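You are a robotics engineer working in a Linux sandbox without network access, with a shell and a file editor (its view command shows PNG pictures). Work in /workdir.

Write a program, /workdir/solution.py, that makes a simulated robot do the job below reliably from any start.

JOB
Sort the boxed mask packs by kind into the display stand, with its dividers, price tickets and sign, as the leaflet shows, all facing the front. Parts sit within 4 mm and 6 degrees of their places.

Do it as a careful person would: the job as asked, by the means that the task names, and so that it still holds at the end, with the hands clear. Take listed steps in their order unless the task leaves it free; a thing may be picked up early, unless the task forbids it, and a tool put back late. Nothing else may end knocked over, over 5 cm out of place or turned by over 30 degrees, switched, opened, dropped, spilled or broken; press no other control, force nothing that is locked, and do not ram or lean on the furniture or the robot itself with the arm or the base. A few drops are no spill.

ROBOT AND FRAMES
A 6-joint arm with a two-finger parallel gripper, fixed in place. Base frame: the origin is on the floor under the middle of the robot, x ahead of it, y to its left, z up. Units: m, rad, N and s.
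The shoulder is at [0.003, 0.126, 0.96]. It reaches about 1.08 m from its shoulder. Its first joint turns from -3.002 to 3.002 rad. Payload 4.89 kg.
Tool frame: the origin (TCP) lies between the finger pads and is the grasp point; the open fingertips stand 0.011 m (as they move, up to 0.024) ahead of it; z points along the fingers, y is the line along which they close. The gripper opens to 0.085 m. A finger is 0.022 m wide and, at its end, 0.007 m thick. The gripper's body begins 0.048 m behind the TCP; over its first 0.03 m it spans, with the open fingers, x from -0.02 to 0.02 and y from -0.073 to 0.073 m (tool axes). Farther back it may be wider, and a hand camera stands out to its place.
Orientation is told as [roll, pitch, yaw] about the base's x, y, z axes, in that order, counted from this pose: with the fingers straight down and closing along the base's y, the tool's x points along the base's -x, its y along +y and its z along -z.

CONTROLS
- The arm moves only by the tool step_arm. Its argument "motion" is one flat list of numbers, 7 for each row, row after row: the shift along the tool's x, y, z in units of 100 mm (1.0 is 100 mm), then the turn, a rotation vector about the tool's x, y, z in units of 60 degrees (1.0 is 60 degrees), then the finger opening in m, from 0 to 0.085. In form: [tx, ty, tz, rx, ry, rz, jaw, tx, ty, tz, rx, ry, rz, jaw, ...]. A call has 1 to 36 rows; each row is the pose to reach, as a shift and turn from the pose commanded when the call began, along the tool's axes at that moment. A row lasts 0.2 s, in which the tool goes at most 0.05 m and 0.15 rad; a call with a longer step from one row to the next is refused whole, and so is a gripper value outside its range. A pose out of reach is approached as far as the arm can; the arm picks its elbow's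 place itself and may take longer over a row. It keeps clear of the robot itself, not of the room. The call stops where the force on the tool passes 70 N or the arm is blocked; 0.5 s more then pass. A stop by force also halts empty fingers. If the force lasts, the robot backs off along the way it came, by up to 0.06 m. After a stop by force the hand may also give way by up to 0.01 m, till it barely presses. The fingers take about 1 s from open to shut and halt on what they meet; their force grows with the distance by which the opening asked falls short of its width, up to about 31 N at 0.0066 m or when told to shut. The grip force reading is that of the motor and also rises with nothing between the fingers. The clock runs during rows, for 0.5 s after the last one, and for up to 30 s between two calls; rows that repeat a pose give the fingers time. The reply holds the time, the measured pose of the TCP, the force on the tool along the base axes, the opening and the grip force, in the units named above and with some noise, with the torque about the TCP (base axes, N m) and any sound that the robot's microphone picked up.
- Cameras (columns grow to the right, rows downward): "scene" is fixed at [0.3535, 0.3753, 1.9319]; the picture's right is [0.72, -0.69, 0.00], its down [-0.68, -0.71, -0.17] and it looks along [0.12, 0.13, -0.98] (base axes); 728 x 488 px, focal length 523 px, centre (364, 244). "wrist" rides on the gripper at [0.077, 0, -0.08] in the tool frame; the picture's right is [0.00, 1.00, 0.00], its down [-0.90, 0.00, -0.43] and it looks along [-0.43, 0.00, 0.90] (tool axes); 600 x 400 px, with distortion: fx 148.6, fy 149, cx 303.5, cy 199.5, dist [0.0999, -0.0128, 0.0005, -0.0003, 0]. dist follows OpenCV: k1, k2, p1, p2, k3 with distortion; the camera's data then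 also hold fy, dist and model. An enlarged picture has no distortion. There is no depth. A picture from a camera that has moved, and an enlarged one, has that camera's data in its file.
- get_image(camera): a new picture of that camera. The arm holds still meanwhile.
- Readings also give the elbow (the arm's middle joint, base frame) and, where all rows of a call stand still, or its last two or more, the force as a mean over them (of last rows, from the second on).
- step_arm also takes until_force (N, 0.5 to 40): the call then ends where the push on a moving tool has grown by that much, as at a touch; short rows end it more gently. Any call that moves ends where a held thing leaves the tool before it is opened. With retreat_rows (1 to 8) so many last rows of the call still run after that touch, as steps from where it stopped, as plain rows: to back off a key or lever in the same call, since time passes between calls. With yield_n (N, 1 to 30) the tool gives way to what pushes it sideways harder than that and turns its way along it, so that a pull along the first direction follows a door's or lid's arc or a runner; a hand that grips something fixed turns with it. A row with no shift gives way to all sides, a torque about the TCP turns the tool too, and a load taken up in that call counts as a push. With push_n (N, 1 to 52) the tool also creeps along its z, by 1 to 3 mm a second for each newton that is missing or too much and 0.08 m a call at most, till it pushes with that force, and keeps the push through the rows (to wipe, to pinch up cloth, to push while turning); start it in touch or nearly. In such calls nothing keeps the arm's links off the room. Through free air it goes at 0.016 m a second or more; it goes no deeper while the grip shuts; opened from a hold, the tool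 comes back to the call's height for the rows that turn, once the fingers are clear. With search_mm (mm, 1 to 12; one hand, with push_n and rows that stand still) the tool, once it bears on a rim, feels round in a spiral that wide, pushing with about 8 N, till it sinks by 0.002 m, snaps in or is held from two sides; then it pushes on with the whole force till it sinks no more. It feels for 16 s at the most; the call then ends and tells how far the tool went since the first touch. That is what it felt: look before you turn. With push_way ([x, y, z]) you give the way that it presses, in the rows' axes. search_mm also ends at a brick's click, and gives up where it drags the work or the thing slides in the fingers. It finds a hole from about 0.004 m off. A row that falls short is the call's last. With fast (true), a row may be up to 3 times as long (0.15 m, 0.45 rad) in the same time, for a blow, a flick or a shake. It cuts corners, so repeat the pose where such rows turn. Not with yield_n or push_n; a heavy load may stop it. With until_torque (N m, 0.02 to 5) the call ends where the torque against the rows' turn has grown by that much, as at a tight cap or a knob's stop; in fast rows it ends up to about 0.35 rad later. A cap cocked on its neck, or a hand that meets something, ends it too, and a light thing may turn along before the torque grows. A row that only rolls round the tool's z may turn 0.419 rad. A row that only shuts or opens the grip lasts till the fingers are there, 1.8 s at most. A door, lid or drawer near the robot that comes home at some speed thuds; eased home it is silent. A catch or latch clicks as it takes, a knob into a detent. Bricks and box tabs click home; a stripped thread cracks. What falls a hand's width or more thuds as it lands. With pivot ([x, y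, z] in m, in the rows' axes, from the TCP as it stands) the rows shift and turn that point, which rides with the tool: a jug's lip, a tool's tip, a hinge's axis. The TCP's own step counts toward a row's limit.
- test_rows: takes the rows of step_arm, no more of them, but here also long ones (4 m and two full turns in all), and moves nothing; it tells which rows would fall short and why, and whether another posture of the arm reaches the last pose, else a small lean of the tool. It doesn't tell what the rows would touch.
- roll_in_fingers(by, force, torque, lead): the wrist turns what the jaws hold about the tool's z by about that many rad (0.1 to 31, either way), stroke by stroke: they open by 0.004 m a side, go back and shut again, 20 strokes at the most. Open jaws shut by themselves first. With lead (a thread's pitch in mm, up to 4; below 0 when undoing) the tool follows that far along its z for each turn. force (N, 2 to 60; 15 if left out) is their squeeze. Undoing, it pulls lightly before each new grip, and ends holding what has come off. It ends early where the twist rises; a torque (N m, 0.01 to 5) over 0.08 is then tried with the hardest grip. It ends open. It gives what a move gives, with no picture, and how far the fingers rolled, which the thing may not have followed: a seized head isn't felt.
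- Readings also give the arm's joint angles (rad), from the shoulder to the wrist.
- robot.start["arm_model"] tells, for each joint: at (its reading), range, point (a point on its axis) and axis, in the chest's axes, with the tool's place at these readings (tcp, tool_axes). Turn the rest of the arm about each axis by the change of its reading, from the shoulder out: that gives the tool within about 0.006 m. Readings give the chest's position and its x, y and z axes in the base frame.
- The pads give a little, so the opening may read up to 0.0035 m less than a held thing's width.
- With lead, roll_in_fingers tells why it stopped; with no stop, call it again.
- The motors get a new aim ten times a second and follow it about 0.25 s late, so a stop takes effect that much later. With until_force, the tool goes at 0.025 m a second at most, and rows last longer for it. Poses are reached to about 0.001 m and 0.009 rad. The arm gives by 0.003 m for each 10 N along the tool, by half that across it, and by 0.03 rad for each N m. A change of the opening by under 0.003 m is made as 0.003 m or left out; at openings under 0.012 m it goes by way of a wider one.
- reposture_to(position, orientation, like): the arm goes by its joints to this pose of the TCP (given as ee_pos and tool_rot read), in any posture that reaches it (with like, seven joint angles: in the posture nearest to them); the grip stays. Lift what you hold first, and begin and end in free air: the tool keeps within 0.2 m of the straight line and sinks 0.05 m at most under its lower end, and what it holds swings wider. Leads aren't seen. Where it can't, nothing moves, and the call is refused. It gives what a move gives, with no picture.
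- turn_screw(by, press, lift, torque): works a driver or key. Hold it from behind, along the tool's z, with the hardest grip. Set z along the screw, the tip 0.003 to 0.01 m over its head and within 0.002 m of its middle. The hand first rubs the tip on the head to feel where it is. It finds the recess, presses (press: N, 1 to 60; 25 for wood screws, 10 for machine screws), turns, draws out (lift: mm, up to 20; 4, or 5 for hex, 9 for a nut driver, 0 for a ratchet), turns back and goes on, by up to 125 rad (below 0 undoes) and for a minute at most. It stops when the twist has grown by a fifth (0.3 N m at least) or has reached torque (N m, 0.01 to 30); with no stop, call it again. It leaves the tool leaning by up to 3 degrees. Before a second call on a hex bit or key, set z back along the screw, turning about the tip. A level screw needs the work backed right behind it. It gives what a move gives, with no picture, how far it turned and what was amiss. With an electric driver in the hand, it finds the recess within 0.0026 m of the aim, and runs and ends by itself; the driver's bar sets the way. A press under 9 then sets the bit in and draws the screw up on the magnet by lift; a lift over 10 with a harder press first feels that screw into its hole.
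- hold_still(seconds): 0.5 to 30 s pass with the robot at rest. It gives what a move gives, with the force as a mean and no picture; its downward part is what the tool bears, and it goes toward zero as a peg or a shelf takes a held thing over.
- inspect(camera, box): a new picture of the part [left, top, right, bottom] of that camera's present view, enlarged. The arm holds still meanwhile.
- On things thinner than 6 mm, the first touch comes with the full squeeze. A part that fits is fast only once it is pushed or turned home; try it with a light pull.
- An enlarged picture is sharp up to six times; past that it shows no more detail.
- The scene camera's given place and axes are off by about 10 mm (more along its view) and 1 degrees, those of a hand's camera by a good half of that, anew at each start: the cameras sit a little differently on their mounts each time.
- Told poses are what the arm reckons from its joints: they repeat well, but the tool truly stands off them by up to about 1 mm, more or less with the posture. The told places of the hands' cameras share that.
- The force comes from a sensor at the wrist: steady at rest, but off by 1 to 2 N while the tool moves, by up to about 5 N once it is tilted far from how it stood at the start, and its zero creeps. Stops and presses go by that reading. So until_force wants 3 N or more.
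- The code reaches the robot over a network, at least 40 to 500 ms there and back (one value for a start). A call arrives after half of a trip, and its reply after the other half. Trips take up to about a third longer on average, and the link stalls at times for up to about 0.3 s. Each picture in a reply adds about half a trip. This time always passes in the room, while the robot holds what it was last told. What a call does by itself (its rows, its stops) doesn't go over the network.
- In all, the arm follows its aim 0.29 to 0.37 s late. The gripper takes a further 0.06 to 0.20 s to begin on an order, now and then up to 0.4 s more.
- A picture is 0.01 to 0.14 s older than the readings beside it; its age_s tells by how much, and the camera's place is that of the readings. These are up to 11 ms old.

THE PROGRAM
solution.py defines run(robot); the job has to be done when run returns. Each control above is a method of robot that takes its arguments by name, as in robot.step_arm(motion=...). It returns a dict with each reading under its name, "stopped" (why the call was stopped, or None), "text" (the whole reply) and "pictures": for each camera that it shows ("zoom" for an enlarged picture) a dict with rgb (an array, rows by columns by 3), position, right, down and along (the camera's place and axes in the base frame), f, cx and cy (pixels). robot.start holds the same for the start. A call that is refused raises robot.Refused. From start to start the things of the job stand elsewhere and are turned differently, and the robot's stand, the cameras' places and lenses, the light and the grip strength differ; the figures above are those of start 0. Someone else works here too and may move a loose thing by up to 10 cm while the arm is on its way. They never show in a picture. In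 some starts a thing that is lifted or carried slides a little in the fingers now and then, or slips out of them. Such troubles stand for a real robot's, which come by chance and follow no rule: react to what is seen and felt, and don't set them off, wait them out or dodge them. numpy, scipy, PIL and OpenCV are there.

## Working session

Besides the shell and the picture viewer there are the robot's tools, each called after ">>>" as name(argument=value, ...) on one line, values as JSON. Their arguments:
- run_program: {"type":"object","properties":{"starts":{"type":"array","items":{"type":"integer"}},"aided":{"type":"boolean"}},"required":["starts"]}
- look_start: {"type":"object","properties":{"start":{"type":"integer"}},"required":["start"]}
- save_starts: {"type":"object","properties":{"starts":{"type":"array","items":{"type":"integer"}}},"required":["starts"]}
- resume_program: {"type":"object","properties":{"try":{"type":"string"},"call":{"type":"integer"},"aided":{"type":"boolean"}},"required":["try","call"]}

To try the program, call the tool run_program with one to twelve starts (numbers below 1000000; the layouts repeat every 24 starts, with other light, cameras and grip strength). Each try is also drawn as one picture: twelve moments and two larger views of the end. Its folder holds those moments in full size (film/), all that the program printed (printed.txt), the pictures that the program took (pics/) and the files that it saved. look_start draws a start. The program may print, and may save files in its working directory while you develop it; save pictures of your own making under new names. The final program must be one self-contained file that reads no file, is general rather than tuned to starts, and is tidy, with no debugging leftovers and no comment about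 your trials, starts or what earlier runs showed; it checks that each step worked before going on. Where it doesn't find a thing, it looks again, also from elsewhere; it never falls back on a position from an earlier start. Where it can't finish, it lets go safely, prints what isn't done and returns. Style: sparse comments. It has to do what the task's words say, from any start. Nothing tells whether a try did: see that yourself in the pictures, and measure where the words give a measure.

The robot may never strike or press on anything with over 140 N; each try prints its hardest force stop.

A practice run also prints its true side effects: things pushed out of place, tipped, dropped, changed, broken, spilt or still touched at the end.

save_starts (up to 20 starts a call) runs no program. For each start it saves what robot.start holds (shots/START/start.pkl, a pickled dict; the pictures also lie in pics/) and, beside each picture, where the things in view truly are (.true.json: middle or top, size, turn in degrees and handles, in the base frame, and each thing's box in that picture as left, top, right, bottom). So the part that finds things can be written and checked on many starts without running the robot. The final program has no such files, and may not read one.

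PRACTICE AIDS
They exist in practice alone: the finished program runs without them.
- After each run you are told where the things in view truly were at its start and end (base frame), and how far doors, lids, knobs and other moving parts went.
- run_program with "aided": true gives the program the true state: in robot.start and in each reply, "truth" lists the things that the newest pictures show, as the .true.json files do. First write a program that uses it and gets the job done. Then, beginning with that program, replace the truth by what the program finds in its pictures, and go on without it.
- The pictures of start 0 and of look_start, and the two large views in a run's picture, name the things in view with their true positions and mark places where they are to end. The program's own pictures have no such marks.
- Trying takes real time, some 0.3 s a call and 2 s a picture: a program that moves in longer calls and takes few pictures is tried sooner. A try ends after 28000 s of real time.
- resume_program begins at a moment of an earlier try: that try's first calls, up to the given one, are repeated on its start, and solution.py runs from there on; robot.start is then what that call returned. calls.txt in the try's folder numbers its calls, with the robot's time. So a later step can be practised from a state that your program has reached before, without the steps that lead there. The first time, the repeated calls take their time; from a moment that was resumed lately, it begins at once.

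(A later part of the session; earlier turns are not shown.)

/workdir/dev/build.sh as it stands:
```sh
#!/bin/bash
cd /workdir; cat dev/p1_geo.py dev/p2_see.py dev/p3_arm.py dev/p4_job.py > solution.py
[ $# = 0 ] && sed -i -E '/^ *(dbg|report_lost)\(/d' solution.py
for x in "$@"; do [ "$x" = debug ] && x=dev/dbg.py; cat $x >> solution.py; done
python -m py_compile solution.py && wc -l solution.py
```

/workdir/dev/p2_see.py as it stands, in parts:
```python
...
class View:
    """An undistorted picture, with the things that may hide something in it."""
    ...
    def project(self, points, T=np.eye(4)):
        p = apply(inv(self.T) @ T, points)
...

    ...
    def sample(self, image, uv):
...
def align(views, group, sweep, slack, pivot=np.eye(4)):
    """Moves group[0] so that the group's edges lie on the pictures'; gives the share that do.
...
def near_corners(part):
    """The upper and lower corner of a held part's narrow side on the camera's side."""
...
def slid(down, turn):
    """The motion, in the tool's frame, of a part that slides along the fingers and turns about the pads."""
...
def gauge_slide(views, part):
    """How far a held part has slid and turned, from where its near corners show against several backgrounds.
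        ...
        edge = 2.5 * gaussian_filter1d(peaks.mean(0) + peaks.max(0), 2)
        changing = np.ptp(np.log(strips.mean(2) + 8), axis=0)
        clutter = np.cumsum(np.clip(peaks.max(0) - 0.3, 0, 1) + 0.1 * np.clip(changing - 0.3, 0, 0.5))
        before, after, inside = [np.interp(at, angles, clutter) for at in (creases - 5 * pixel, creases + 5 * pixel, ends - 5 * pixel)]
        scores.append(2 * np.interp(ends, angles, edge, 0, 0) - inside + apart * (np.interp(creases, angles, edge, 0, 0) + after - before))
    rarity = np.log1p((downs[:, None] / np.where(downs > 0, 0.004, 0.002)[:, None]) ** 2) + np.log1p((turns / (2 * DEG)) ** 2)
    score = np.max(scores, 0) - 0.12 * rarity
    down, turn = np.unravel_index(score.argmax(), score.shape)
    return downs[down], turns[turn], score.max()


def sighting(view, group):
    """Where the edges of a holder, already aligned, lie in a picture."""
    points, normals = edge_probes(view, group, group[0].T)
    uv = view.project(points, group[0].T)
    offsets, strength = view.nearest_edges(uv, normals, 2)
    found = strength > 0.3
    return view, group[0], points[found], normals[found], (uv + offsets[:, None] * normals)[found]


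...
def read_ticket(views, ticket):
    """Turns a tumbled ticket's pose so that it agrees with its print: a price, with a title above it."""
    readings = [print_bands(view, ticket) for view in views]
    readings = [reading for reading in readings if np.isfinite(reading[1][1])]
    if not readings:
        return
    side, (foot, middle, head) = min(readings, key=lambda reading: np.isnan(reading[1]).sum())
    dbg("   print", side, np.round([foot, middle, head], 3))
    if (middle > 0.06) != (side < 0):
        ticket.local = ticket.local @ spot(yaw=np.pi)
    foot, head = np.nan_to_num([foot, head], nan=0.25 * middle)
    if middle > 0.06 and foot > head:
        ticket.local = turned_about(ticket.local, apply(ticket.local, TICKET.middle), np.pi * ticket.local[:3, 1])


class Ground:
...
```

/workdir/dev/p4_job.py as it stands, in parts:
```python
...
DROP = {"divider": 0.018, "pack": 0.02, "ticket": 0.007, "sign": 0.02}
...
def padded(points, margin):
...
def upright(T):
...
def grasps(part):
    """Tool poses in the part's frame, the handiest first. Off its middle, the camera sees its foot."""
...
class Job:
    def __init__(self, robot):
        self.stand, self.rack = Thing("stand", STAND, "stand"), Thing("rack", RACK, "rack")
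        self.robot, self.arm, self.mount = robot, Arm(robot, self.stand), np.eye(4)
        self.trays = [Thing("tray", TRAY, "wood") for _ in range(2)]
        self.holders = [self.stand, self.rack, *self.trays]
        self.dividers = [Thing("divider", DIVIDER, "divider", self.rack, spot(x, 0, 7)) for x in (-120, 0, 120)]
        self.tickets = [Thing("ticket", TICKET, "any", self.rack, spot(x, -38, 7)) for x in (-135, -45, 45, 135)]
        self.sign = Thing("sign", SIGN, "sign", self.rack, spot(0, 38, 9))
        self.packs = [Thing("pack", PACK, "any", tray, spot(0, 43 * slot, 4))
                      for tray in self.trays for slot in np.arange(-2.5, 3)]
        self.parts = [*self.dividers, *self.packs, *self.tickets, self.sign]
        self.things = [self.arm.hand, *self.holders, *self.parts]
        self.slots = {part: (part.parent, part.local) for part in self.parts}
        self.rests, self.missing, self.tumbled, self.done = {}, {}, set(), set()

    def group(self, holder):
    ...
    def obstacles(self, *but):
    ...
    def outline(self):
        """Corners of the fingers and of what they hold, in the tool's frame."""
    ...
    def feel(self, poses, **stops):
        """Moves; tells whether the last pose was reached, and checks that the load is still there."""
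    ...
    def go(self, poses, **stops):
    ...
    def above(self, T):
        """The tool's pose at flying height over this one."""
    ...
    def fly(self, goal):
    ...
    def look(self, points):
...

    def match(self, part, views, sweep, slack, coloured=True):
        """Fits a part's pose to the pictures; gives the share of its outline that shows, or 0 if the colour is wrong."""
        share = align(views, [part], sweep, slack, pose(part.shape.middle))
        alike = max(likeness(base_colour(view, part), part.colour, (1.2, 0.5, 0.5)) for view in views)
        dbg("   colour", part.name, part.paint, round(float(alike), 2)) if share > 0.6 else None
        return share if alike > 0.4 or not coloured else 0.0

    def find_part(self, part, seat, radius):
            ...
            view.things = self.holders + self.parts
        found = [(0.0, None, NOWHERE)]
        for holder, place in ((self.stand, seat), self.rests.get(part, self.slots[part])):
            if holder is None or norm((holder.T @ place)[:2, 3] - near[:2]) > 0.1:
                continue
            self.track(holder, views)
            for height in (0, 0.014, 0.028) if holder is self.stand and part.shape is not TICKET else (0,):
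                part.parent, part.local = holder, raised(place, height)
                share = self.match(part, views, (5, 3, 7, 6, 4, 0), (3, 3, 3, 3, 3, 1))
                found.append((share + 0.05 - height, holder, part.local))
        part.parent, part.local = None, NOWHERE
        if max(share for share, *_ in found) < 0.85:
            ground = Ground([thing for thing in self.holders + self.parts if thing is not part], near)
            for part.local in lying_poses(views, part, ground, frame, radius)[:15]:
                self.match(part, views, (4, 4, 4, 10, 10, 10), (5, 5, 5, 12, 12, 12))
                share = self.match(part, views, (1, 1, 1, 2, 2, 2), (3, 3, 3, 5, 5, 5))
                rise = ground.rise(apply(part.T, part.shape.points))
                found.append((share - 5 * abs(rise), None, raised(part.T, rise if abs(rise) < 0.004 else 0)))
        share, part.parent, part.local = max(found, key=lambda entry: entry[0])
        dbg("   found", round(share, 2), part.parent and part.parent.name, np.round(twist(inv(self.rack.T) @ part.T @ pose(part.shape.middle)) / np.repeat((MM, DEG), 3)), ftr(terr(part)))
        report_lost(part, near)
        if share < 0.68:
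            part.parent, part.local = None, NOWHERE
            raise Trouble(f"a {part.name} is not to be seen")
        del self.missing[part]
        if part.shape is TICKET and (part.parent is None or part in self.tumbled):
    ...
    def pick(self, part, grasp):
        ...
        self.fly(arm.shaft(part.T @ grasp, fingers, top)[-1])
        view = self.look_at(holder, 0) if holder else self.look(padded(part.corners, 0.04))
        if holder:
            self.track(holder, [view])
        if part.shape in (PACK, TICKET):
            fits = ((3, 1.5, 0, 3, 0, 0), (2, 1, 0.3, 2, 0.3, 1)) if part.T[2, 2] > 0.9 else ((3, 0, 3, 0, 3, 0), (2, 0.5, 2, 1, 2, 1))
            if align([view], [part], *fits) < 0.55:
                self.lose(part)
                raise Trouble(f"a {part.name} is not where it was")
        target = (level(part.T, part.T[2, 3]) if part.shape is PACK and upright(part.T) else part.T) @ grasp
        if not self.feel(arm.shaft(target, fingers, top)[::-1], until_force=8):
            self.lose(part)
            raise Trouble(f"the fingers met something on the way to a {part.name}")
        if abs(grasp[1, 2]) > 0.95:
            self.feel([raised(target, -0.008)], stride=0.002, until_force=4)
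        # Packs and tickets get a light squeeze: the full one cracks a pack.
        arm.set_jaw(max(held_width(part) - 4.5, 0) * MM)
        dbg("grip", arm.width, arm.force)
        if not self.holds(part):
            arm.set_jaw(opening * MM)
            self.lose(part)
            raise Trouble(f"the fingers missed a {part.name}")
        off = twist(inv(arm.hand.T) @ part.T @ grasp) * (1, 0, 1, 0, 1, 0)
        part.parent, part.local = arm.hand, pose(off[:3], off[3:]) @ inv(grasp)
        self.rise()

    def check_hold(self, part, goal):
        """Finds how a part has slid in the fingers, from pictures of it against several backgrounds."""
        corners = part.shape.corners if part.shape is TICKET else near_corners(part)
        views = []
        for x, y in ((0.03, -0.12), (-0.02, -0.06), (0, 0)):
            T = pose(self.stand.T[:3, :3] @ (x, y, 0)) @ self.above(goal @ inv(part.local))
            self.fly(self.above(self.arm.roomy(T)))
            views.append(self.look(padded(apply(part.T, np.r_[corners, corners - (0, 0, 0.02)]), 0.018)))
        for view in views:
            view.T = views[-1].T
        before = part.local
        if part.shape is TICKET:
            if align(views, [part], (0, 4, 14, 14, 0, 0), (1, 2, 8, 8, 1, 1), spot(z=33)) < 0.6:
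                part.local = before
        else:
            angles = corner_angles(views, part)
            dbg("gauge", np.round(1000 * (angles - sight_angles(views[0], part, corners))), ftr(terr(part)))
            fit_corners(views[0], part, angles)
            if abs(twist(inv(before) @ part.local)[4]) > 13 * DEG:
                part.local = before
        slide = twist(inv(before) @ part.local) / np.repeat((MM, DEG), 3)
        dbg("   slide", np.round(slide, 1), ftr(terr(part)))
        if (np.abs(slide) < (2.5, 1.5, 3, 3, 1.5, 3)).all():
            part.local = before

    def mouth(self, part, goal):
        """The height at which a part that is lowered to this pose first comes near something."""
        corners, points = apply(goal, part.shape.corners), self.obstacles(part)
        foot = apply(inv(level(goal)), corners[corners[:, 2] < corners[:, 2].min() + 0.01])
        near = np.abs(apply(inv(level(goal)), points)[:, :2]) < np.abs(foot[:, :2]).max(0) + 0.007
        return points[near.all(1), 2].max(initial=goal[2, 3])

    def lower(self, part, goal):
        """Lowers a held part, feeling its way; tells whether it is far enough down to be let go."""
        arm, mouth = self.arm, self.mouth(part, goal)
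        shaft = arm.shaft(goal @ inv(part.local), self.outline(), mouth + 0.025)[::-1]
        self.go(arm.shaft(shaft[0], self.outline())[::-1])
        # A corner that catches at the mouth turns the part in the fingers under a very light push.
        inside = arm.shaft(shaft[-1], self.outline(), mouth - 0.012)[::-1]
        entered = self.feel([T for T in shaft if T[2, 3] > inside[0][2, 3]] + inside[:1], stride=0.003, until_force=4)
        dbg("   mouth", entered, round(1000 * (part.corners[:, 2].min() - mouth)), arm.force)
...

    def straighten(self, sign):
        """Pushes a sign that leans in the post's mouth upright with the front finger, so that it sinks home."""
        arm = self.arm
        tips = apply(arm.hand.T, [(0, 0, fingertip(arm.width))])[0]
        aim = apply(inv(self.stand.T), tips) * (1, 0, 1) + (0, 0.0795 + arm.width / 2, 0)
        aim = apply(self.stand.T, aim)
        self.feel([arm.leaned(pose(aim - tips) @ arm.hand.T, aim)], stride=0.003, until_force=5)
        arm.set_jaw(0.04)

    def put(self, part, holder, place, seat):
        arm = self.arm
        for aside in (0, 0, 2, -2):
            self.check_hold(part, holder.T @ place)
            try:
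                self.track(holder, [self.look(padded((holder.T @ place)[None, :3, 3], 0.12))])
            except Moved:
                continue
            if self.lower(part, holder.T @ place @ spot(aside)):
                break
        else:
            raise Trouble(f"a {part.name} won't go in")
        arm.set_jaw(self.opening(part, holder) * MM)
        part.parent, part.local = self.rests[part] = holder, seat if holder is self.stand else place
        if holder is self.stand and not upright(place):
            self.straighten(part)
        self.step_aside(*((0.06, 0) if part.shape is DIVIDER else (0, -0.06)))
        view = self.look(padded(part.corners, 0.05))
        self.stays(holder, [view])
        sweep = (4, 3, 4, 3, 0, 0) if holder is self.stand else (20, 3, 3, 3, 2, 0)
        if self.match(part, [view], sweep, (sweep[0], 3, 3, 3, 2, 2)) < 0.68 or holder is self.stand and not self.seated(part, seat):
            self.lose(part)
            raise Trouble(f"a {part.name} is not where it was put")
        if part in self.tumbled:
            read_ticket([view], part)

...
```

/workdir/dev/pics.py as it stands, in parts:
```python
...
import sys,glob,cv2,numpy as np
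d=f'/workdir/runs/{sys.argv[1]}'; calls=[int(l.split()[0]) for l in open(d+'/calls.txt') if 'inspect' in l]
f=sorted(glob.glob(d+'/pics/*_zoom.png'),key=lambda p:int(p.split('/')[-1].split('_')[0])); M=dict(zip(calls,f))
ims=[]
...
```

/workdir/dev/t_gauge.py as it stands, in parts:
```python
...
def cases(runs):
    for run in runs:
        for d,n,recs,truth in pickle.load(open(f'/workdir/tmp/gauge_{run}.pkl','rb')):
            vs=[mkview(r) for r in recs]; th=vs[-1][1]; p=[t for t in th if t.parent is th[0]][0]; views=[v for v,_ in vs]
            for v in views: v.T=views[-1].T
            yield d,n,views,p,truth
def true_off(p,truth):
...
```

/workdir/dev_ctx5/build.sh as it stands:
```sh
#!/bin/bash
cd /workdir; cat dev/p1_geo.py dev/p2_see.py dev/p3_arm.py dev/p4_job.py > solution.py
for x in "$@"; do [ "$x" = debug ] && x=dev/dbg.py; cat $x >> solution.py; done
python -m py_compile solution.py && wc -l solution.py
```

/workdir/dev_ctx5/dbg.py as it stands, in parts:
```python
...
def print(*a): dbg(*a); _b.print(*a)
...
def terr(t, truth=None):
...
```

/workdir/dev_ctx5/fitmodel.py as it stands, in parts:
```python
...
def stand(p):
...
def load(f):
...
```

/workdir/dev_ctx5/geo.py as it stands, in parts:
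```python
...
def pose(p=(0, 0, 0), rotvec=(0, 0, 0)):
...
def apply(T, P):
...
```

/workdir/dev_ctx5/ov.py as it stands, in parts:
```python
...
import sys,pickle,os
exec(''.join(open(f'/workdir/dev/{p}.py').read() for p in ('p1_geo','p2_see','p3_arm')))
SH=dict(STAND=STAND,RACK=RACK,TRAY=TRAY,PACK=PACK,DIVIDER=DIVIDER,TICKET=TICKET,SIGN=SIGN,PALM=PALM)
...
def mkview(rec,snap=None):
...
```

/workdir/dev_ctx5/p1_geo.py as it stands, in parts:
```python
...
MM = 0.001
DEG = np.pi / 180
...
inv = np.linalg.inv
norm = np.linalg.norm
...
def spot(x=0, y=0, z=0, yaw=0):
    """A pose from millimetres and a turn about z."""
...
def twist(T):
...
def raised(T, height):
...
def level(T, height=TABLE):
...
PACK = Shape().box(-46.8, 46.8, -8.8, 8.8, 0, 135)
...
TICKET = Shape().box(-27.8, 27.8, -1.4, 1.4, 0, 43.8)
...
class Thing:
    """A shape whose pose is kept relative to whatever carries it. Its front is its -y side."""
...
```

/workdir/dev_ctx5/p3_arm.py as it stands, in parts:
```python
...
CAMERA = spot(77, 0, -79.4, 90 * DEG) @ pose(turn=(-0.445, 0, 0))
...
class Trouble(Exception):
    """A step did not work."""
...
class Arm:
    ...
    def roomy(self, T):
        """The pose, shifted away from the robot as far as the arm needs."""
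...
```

View /workdir/tmp/a.png

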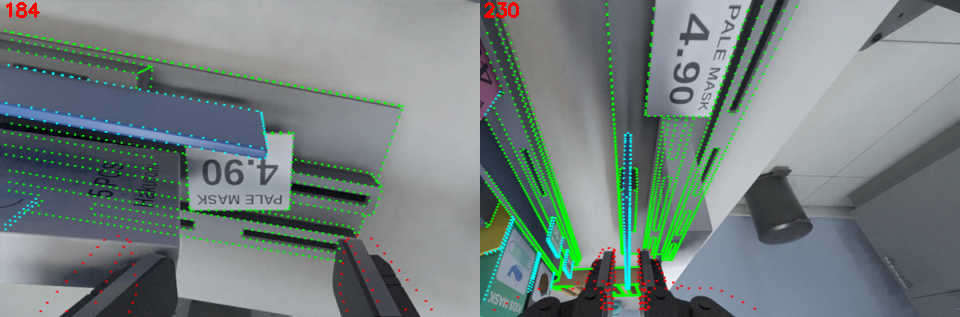

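```bash
cd /workdir; python - <<'E'
p='/workdir/dev/p2_see.py'; s=open(p).read()
s=s.replace('''def sighting(view, group):''','''def print_slide(first, view, ticket):
    """How a ticket has moved in the fingers since the first view, from its print; and how well the prints agree."""
    side = np.sign(apply(inv(ticket.local), CAMERA[:3, 3])[1])
    grid = np.stack(np.meshgrid(np.arange(-21, 22, 1.0), [side * 1.4], np.arange(13, 40, 1.5)), -1)[0]
    points = apply(ticket.local, grid * MM)

    def prints(view, motions):
        grey = cv2.GaussianBlur(np.log(view.rgb.mean(2, dtype=np.float32) + 8), (0, 0), 2.5)
        uv = view.project(np.array([apply(motion, points) for motion in motions]), view.told @ inv(CAMERA))
        patches = view.sample(grey, uv)
        patches = (patches - patches.mean(1, keepdims=True)).reshape(len(uv), -1)
        return patches / np.hypot(norm(patches, axis=1, keepdims=True), 1)

    pattern, best = prints(first, [np.eye(4)])[0], np.array([0, 0.008, 0])
    for steps, counts in (((1.5, 1, 2), (2, 14, 15)), ((0.5, 0.5, 0.6), (4, 6, 6)), ((0.2, 0.2, 0.2), (3, 4, 4))):
        tries = best + np.multiply(steps, (MM, MM, DEG)) * list(itertools.product(*[range(-n, n + 1) for n in counts]))
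        agreement = prints(view, [pose((x, 0, 0)) @ slid(down, turn) for x, down, turn in tries]) @ pattern
        best = tries[(agreement - 0.005 * (tries[:, 0] / MM) ** 2).argmax()]
    return pose((best[0], 0, 0)) @ slid(*best[1:]), agreement.max()


def sighting(view, group):''')
s=s.replace('''    """Turns a tumbled ticket's pose so that it agrees with its print: a price, with a title above it."""
    readings''','''    """Turns a tumbled ticket's pose to agree with its print, a price with a title above it; tells whether it had to."""
    before = ticket.local
    readings''').replace('''    if not readings:
        return
''','''    if not readings:
        return False
''').replace('''np.pi * ticket.local[:3, 1])
''','''np.pi * ticket.local[:3, 1])
    return ticket.local is not before
''')
s=s.replace("    return downs[down], turns[turn], score.max()","    return slid(downs[down], turns[turn]), score.max()")
open(p,'w').write(s)

p='/workdir/dev/p4_job.py'; s=open(p).read()
a=s.index("    def check_hold"); b=s.index("    def straighten")
s=s[:a]+'''    def check_hold(self, part, goal):
        """Finds how a part has slid in the fingers, and brings it over its goal."""
        if part.shape is TICKET:
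            self.fly(self.above(goal @ inv(part.local)))
            first, gripped = self.gripped
            view = self.look(padded(apply(part.T, np.r_[TICKET.corners, TICKET.corners - (0, 0, 0.015)]), 0.008))
            slide, agreement = print_slide(first, view, gripped)
            dbg("   print slide", np.round(twist(slide) / np.repeat((MM, DEG), 3), 1), round(agreement, 2), ftr(terr(part)))
            if agreement > 0.6:
                part.local = slide @ gripped
            return
        corners = near_corners(part)
        for margin in (0.018, 0.05):
            views = []
            for x, y in ((0.03, -0.12), (-0.02, -0.06), (0, 0)):
                T = pose(self.stand.T[:3, :3] @ (x, y, 0)) @ self.above(goal @ inv(part.local))
                self.fly(self.above(self.arm.roomy(T)))
                views.append(self.look(padded(apply(part.T, np.r_[corners, corners - (0, 0, 0.02)]), margin)))
            for view in views:
                view.T = views[-1].T
            slide, score = gauge_slide(views, part)
            dbg("gauge", np.round(twist(slide)[[2, 4]] / (MM, DEG), 1), round(score, 1), ftr(terr(part)))
            if score > 0.9:
                if (np.abs(twist(slide)[[2, 4]]) > (3.2 * MM, 1.3 * DEG)).any():
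                    part.local = slide @ part.local
                return

    def rim(self, part, goal, margin):
        """The height of the highest thing within a margin round the foot of a part that is lowered to this pose."""
        corners, points = apply(goal, part.shape.corners), self.obstacles(part)
        foot = apply(inv(level(goal)), corners[corners[:, 2] < corners[:, 2].min() + 0.01])
        near = np.abs(apply(inv(level(goal)), points)[:, :2]) < np.abs(foot[:, :2]).max(0) + margin
        return points[near.all(1), 2].max(initial=corners[:, 2].min())

    def lower(self, part, goal):
        """Lowers a held part, feeling its way; tells whether it is far enough down to be let go."""
        arm, mouth = self.arm, self.rim(part, goal, 0.007)
        flat = mouth < apply(goal, part.shape.corners)[:, 2].min() + 0.003
        end = raised(goal, -0.012 * flat) @ inv(part.local)
        shaft = arm.shaft(end, self.outline(), self.rim(part, goal, (0.025, 0.007)) + 0.025)[::-1]
        self.go(arm.shaft(shaft[0], self.outline())[::-1])
        # A corner that catches at the mouth turns the part in the fingers under a very light push.
        inside = arm.shaft(end, self.outline(), mouth - 0.012)[::-1]
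        entered = self.feel([T for T in shaft if T[2, 3] > inside[0][2, 3]] + inside[:1], stride=0.003, until_force=4)
        dbg("   mouth", entered, round(1000 * (part.corners[:, 2].min() - mouth)), arm.force)
        if len(inside) > 1 and part.corners[:, 2].min() < mouth - 0.006:
            self.feel(inside, stride=0.004, until_force=8 if part.shape is PACK else 12)
        dbg("seated", np.round(twist(inv(goal) @ part.T) / np.repeat((MM, DEG), 3), 1), ftr(terr(part)))
        return part.T[2, 3] - goal[2, 3] < (DROP[part.name] if upright(goal) or part is not self.sign else 0.005)

'''+s[b:]
s=s.replace('''        for aside in (0, 0, 2, -2):
            self.check_hold(part, holder.T @ place)
''','''        for x, y in ((0, 0), (0, 0), (0, 1.5), (0, -1.5), (2.5, 0), (-2.5, 0)):
            self.check_hold(part, holder.T @ place)
            if part.shape is PACK and holder is not self.rack and abs(twist(part.local @ inv(self.gripped[1]))[4]) > 11 * DEG:
                raise Trouble("a pack has turned too far in the fingers")
''').replace("holder.T @ place @ spot(aside)","holder.T @ place @ spot(x, y)")
s=s.replace('''        part.parent, part.local = arm.hand, pose(off[:3], off[3:]) @ inv(grasp)
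''','''        part.parent, part.local = arm.hand, pose(off[:3], off[3:]) @ inv(grasp)
        self.gripped = self.look(padded(part.corners, 0.008)) if part.shape is TICKET else None, part.local
''')
s=s.replace('''                raise Trouble(f"a {part.name} is not where it was")
''','''                raise Trouble(f"a {part.name} is not where it was")
        if part in self.tumbled and read_ticket([view], part):
            raise Trouble("a ticket is the other way round")
''')
s=s.replace('''    def match(self, part, views, sweep, slack, coloured=True):''','''    def match(self, part, views, sweep, slack, about_foot=False):''')
s=s.replace("align(views, [part], sweep, slack, pose(part.shape.middle))","align(views, [part], sweep, slack, pose(part.shape.middle * (not about_foot)))")
s=s.replace("share if alike > 0.4 or not coloured else 0.0","share if alike > 0.4 else 0.0")
s=s.replace('''                share = self.match(part, views, (5, 3, 7, 6, 4, 0), (3, 3, 3, 3, 3, 1))
''','''                lean = 14 if part.shape is TICKET else 6
                share = self.match(part, views, (5, 2, 7, lean, 4, 0), (3, 2, 3, lean, 3, 1), about_foot=True)
''')
s=s.replace("                found.append((share - 5 * abs(rise), None,","                found.append(((share - 5 * abs(rise)) * (share > 0.82), None,")
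s=s.replace("self.done = {}, {}, set(), set()","self.done = {}, {}, set(), set()\n        self.gripped = None")
open(p,'w').write(s)
p='/workdir/dev/p2_see.py'; s=open(p).read()
s=s.replace('def print_slide(first, view, ticket):','def print_slide(first, view, held):').replace("inv(ticket.local), CAMERA","inv(held), CAMERA").replace("points = apply(ticket.local, grid * MM)","points = apply(held, grid * MM)")
open(p,'w').write(s)
E
cat > tmp/t_ps.py <<'E'
import sys,glob,json,time
exec(''.join(open(f'/workdir/dev/{p}.py').read() for p in ('p1_geo','p2_see','p3_arm','p4_job')))
d='/workdir/runs/020_start45'; calls=[int(l.split()[0]) for l in open(d+'/calls.txt') if 'inspect' in l]
f=sorted(glob.glob(d+'/pics/*_zoom.png'),key=lambda p:int(p.split('/')[-1].split('_')[0])); M=dict(zip(calls,f))
def V(c):
    p=json.load(open(M[c][:-3]+'json')); p['rgb']=cv2.imread(M[c])[:,:,::-1].copy(); return View(p,[])
t=Thing('ticket',TICKET,'any'); g=[g for g in grasps(t) if abs(g[1,2]-0.15)<0.02 and g[1,0]<0][0]
for a,bs in ((401,(403,405,410,419,428,437)),(383,(385,387)),(356,(358,360,365,369))):
  for b in bs:
    t0=time.time(); s,ag=print_slide(V(a),V(b),inv(g)); print(a,b,np.round(twist(s)/np.repeat((MM,DEG),3),1)[[0,2,4]],round(ag,2),round(time.time()-t0,1))
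E
python tmp/t_ps.py
```

```text
401 403 [  4.4   0.6 -21.6] 0.41 0.7
401 405 [-2.4  2.1  4.4] 0.6 0.5
401 410 [-0.7  0.9  0.6] 0.87 0.5
401 419 [-0.6  0.7  0.8] 0.93 0.5
401 428 [-0.3  9.9  4. ] 0.87 0.6
401 437 [-2.9  9.3 17.8] 0.37 0.5
383 385 [-0.2  0.   1.4] 0.51 0.5
383 387 [-0.2  0.   1.4] 0.32 0.5
356 358 [ 0.3  0.1 -1.6] 0.92 0.5
356 360 [ 0.3  0.1 -1.6] 0.93 0.5
356 365 [0. 0. 0.] 0.97 0.5
356 369 [ 0.6 -0.1 -2. ] 0.91 0.5
```

```bash
cd /workdir; cat >> tmp/t_ps.py <<'E'
ims=[]
for c in (401,403,383):
    v=V(c); im=v.rgb[:,:,::-1].copy(); T=v.told@inv(CAMERA)@inv(g)
    side=np.sign(apply(g,CAMERA[:3,3])[1]); grid=np.stack(np.meshgrid(np.arange(-21,22,3.0),[side*1.4],np.arange(13,40,3)),-1).reshape(-1,3)
    for u in v.project(grid*MM,T): cv2.circle(im,tuple(u.astype(int)),1,(0,0,255),-1)
    for u in v.project(TICKET.corners,T): cv2.circle(im,tuple(u.astype(int)),3,(0,255,0),-1)
    ims.append(cv2.resize(im,None,fx=.6,fy=.6,interpolation=cv2.INTER_AREA))
cv2.imwrite('tmp/a.png',np.hstack(ims)); print(side,np.round(g,3))
E
python tmp/t_ps.py | tail -4
```

```text
-1.0 [[-0.    -1.     0.    -0.   ]
 [-0.989  0.     0.149  0.001]
 [-0.149  0.    -0.989  0.037]
 [ 0.     0.     0.     1.   ]]
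```

View /workdir/tmp/a.png

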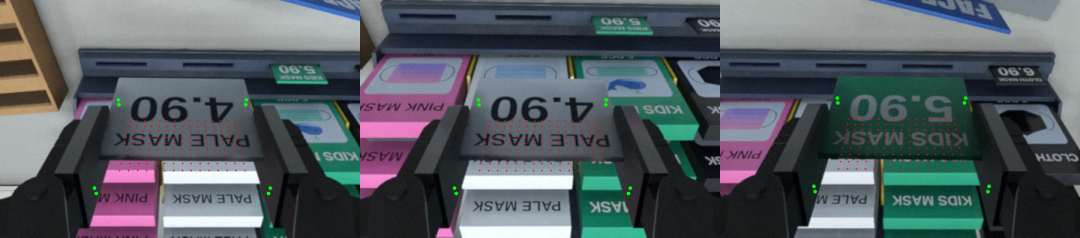

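```bash
cd /workdir; cat > tmp/t_ps.py <<'E'
import sys; sys.path.insert(0,'/workdir/dev')
from t_gauge import *
last=None
for run in ('018','019'):
  for d,n,recs,truth in pickle.load(open(f'/workdir/tmp/gauge_{run}.pkl','rb')):
    vs=[mkview(r) for r in recs]; th=vs[-1][1]; p=[t for t in th if t.parent is th[0]][0]
    if p.shape is not TICKET: continue
    if not(last and last[0]==d and n-last[1]<6): last=(d,n,vs[0][0],p.local)
    s,ag=print_slide(last[2],vs[2][0],last[3]); t=true_off(p,truth)
    print(d,n,last[1],p.paint,np.round(twist(s)/np.repeat((MM,DEG),3),1)[[0,2,4]],round(ag,2),t and (np.round(t[0],1),t[1])); last=(d,n,*last[2:])
E
python tmp/t_ps.py
```

```text
018_start14 75 75 cloth [0. 0. 0.] 0.98 (array([-1.8, -1.9,  0.5]), 5)
019_start15 139 139 cloth [0. 0. 0.] 0.97 (array([-0.8,  0. ,  1.4]), 5)
019_start15 143 139 cloth [0. 0. 0.] 0.97 (array([-0.7, -1.8,  0.6]), 1)
019_start15 147 143 cloth [0. 0. 0.] 0.97 (array([-0.4, -0.3,  2.6]), 8)
019_start15 151 147 cloth [0. 0. 0.] 0.97 (array([-1.1, -1.3,  0.9]), 0)
019_start15 155 151 cloth [0. 0. 0.] 0.97 (array([-1. , -1.9,  0.8]), 1)
019_start15 161 161 cloth [ 0.   0.  -0.2] 0.98 (array([-0.9, -1.2, -0.2]), 0)
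019_start15 167 167 kids [0. 0. 0.] 0.93 (array([-0.1, -0.6, -0.2]), 1)
019_start15 175 175 kids [0. 0. 0.] 0.95 (array([-1.1,  1.8, -5. ]), 7)
019_start15 225 225 pink [0. 0. 0.] 0.97 (array([-0.2, -0. , -7.1]), 8)
019_start16 154 154 kids [-0.   0.   0.2] 0.94 (array([0.5, 0.8, 0.3]), 1)
019_start16 170 170 pale [ 0.4  1.  -3.2] 0.91 (array([ 1.2,  5.1, -3. ]), 25)
019_start16 176 176 pale [0. 0. 0.] 0.95 (array([ 1.2,  5.6, -3.4]), 25)
019_start16 186 186 pale [-1.7  3.4 12.2] 0.91 (array([ 0.7, -0.7, -0.5]), 89)
019_start16 192 192 pale [-2.  -6.7 12.4] 0.9 (array([ 0.4, -0.6, -3. ]), 91)
019_start16 198 198 pale [-4.2 -5.9 34.4] 0.45 (array([-0.4, -2.5, -0.3]), 179)
019_start16 204 204 pale [0. 0. 0.] 0.98 (array([ 0.8,  1.6, -0.3]), 179)
019_start16 214 214 pink [ 0.   0.  -0.2] 0.97 (array([1. , 1.8, 1.4]), 4)
019_start16 218 214 pink [ 0.   0.  -0.2] 0.96 (array([ 1.2, -0.3,  0.4]), 1)
019_start16 222 218 pink [ 0.   0.  -0.2] 0.96 (array([0.7, 0.6, 0.6]), 0)
019_start16 226 222 pink [ 0.   0.  -0.2] 0.96 (array([1.5, 0.1, 0.4]), 0)
019_start16 230 226 pink [0. 0. 0.] 0.96 (array([0.7, 0.6, 0.7]), 1)
019_start16 236 236 pink [0. 0. 0.] 0.97 (array([ 0.9,  1.7, -0.5]), 1)
019_start16 240 236 pink [0. 0. 0.] 0.97 (array([ 1.1,  1.5, -1. ]), 0)
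019_start16 244 240 pink [0. 0. 0.] 0.97 (array([ 0.9,  1.2, -0.4]), 0)
019_start16 248 244 pink [0. 0. 0.] 0.97 (array([ 0.8,  1.5, -0.3]), 1)
019_start16 252 248 pink [0. 0. 0.] 0.96 (array([ 0.2,  1.6, -0.4]), 1)
019_start16 258 258 pink [0. 0. 0.] 0.97 (array([ 0.7,  1.7, -1.1]), 1)
019_start16 262 258 pink [0. 0. 0.] 0.97 (array([ 0.9,  1.2, -0.2]), 0)
019_start16 266 262 pink [0. 0. 0.] 0.97 (array([ 0.9,  1.8, -0.6]), 1)
019_start18 118 118 pink [-0.4  0.2  1.4] 0.86 (array([-1.6,  0.1, -1. ]), 90)
019_start18 124 124 pink [0. 0. 0.] 0.98 (array([1.2, 0.2, 0.5]), 1)
019_start19 613 613 kids [ 0.   0.  -0.2] 0.93 (array([ 1.4, -1. ,  0.8]), 0)
019_start19 621 621 kids [  4.4   2.  -33.2] 0.95 (array([ 0.7, -0.3,  0.4]), 90)
019_start19 630 630 kids [-3.5 -7.3 34.4] 0.41 (array([-1.1,  0. ,  0.2]), 1)
019_start19 636 636 kids [ 0.   0.  -0.2] 0.93 (array([ 1.2, -0. , -0. ]), 1)
019_start5 107 107 cloth [0. 0. 0.] 0.98 (array([ 1. , -0.2, -0.2]), 3)
019_start5 115 115 kids [0. 0. 0.] 0.95 (array([ 0.5, -0. ,  0.8]), 0)
```

```bash
cd /workdir; python - <<'E'
p='/workdir/dev/p4_job.py'; s=open(p).read()
s=s.replace("            if agreement > 0.6:\n","            if agreement > 0.7 and gripped[2, 2] < -0.9:\n")
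open(p,'w').write(s)
E
dev/build.sh debug
```

```text
1472 solution.py
```

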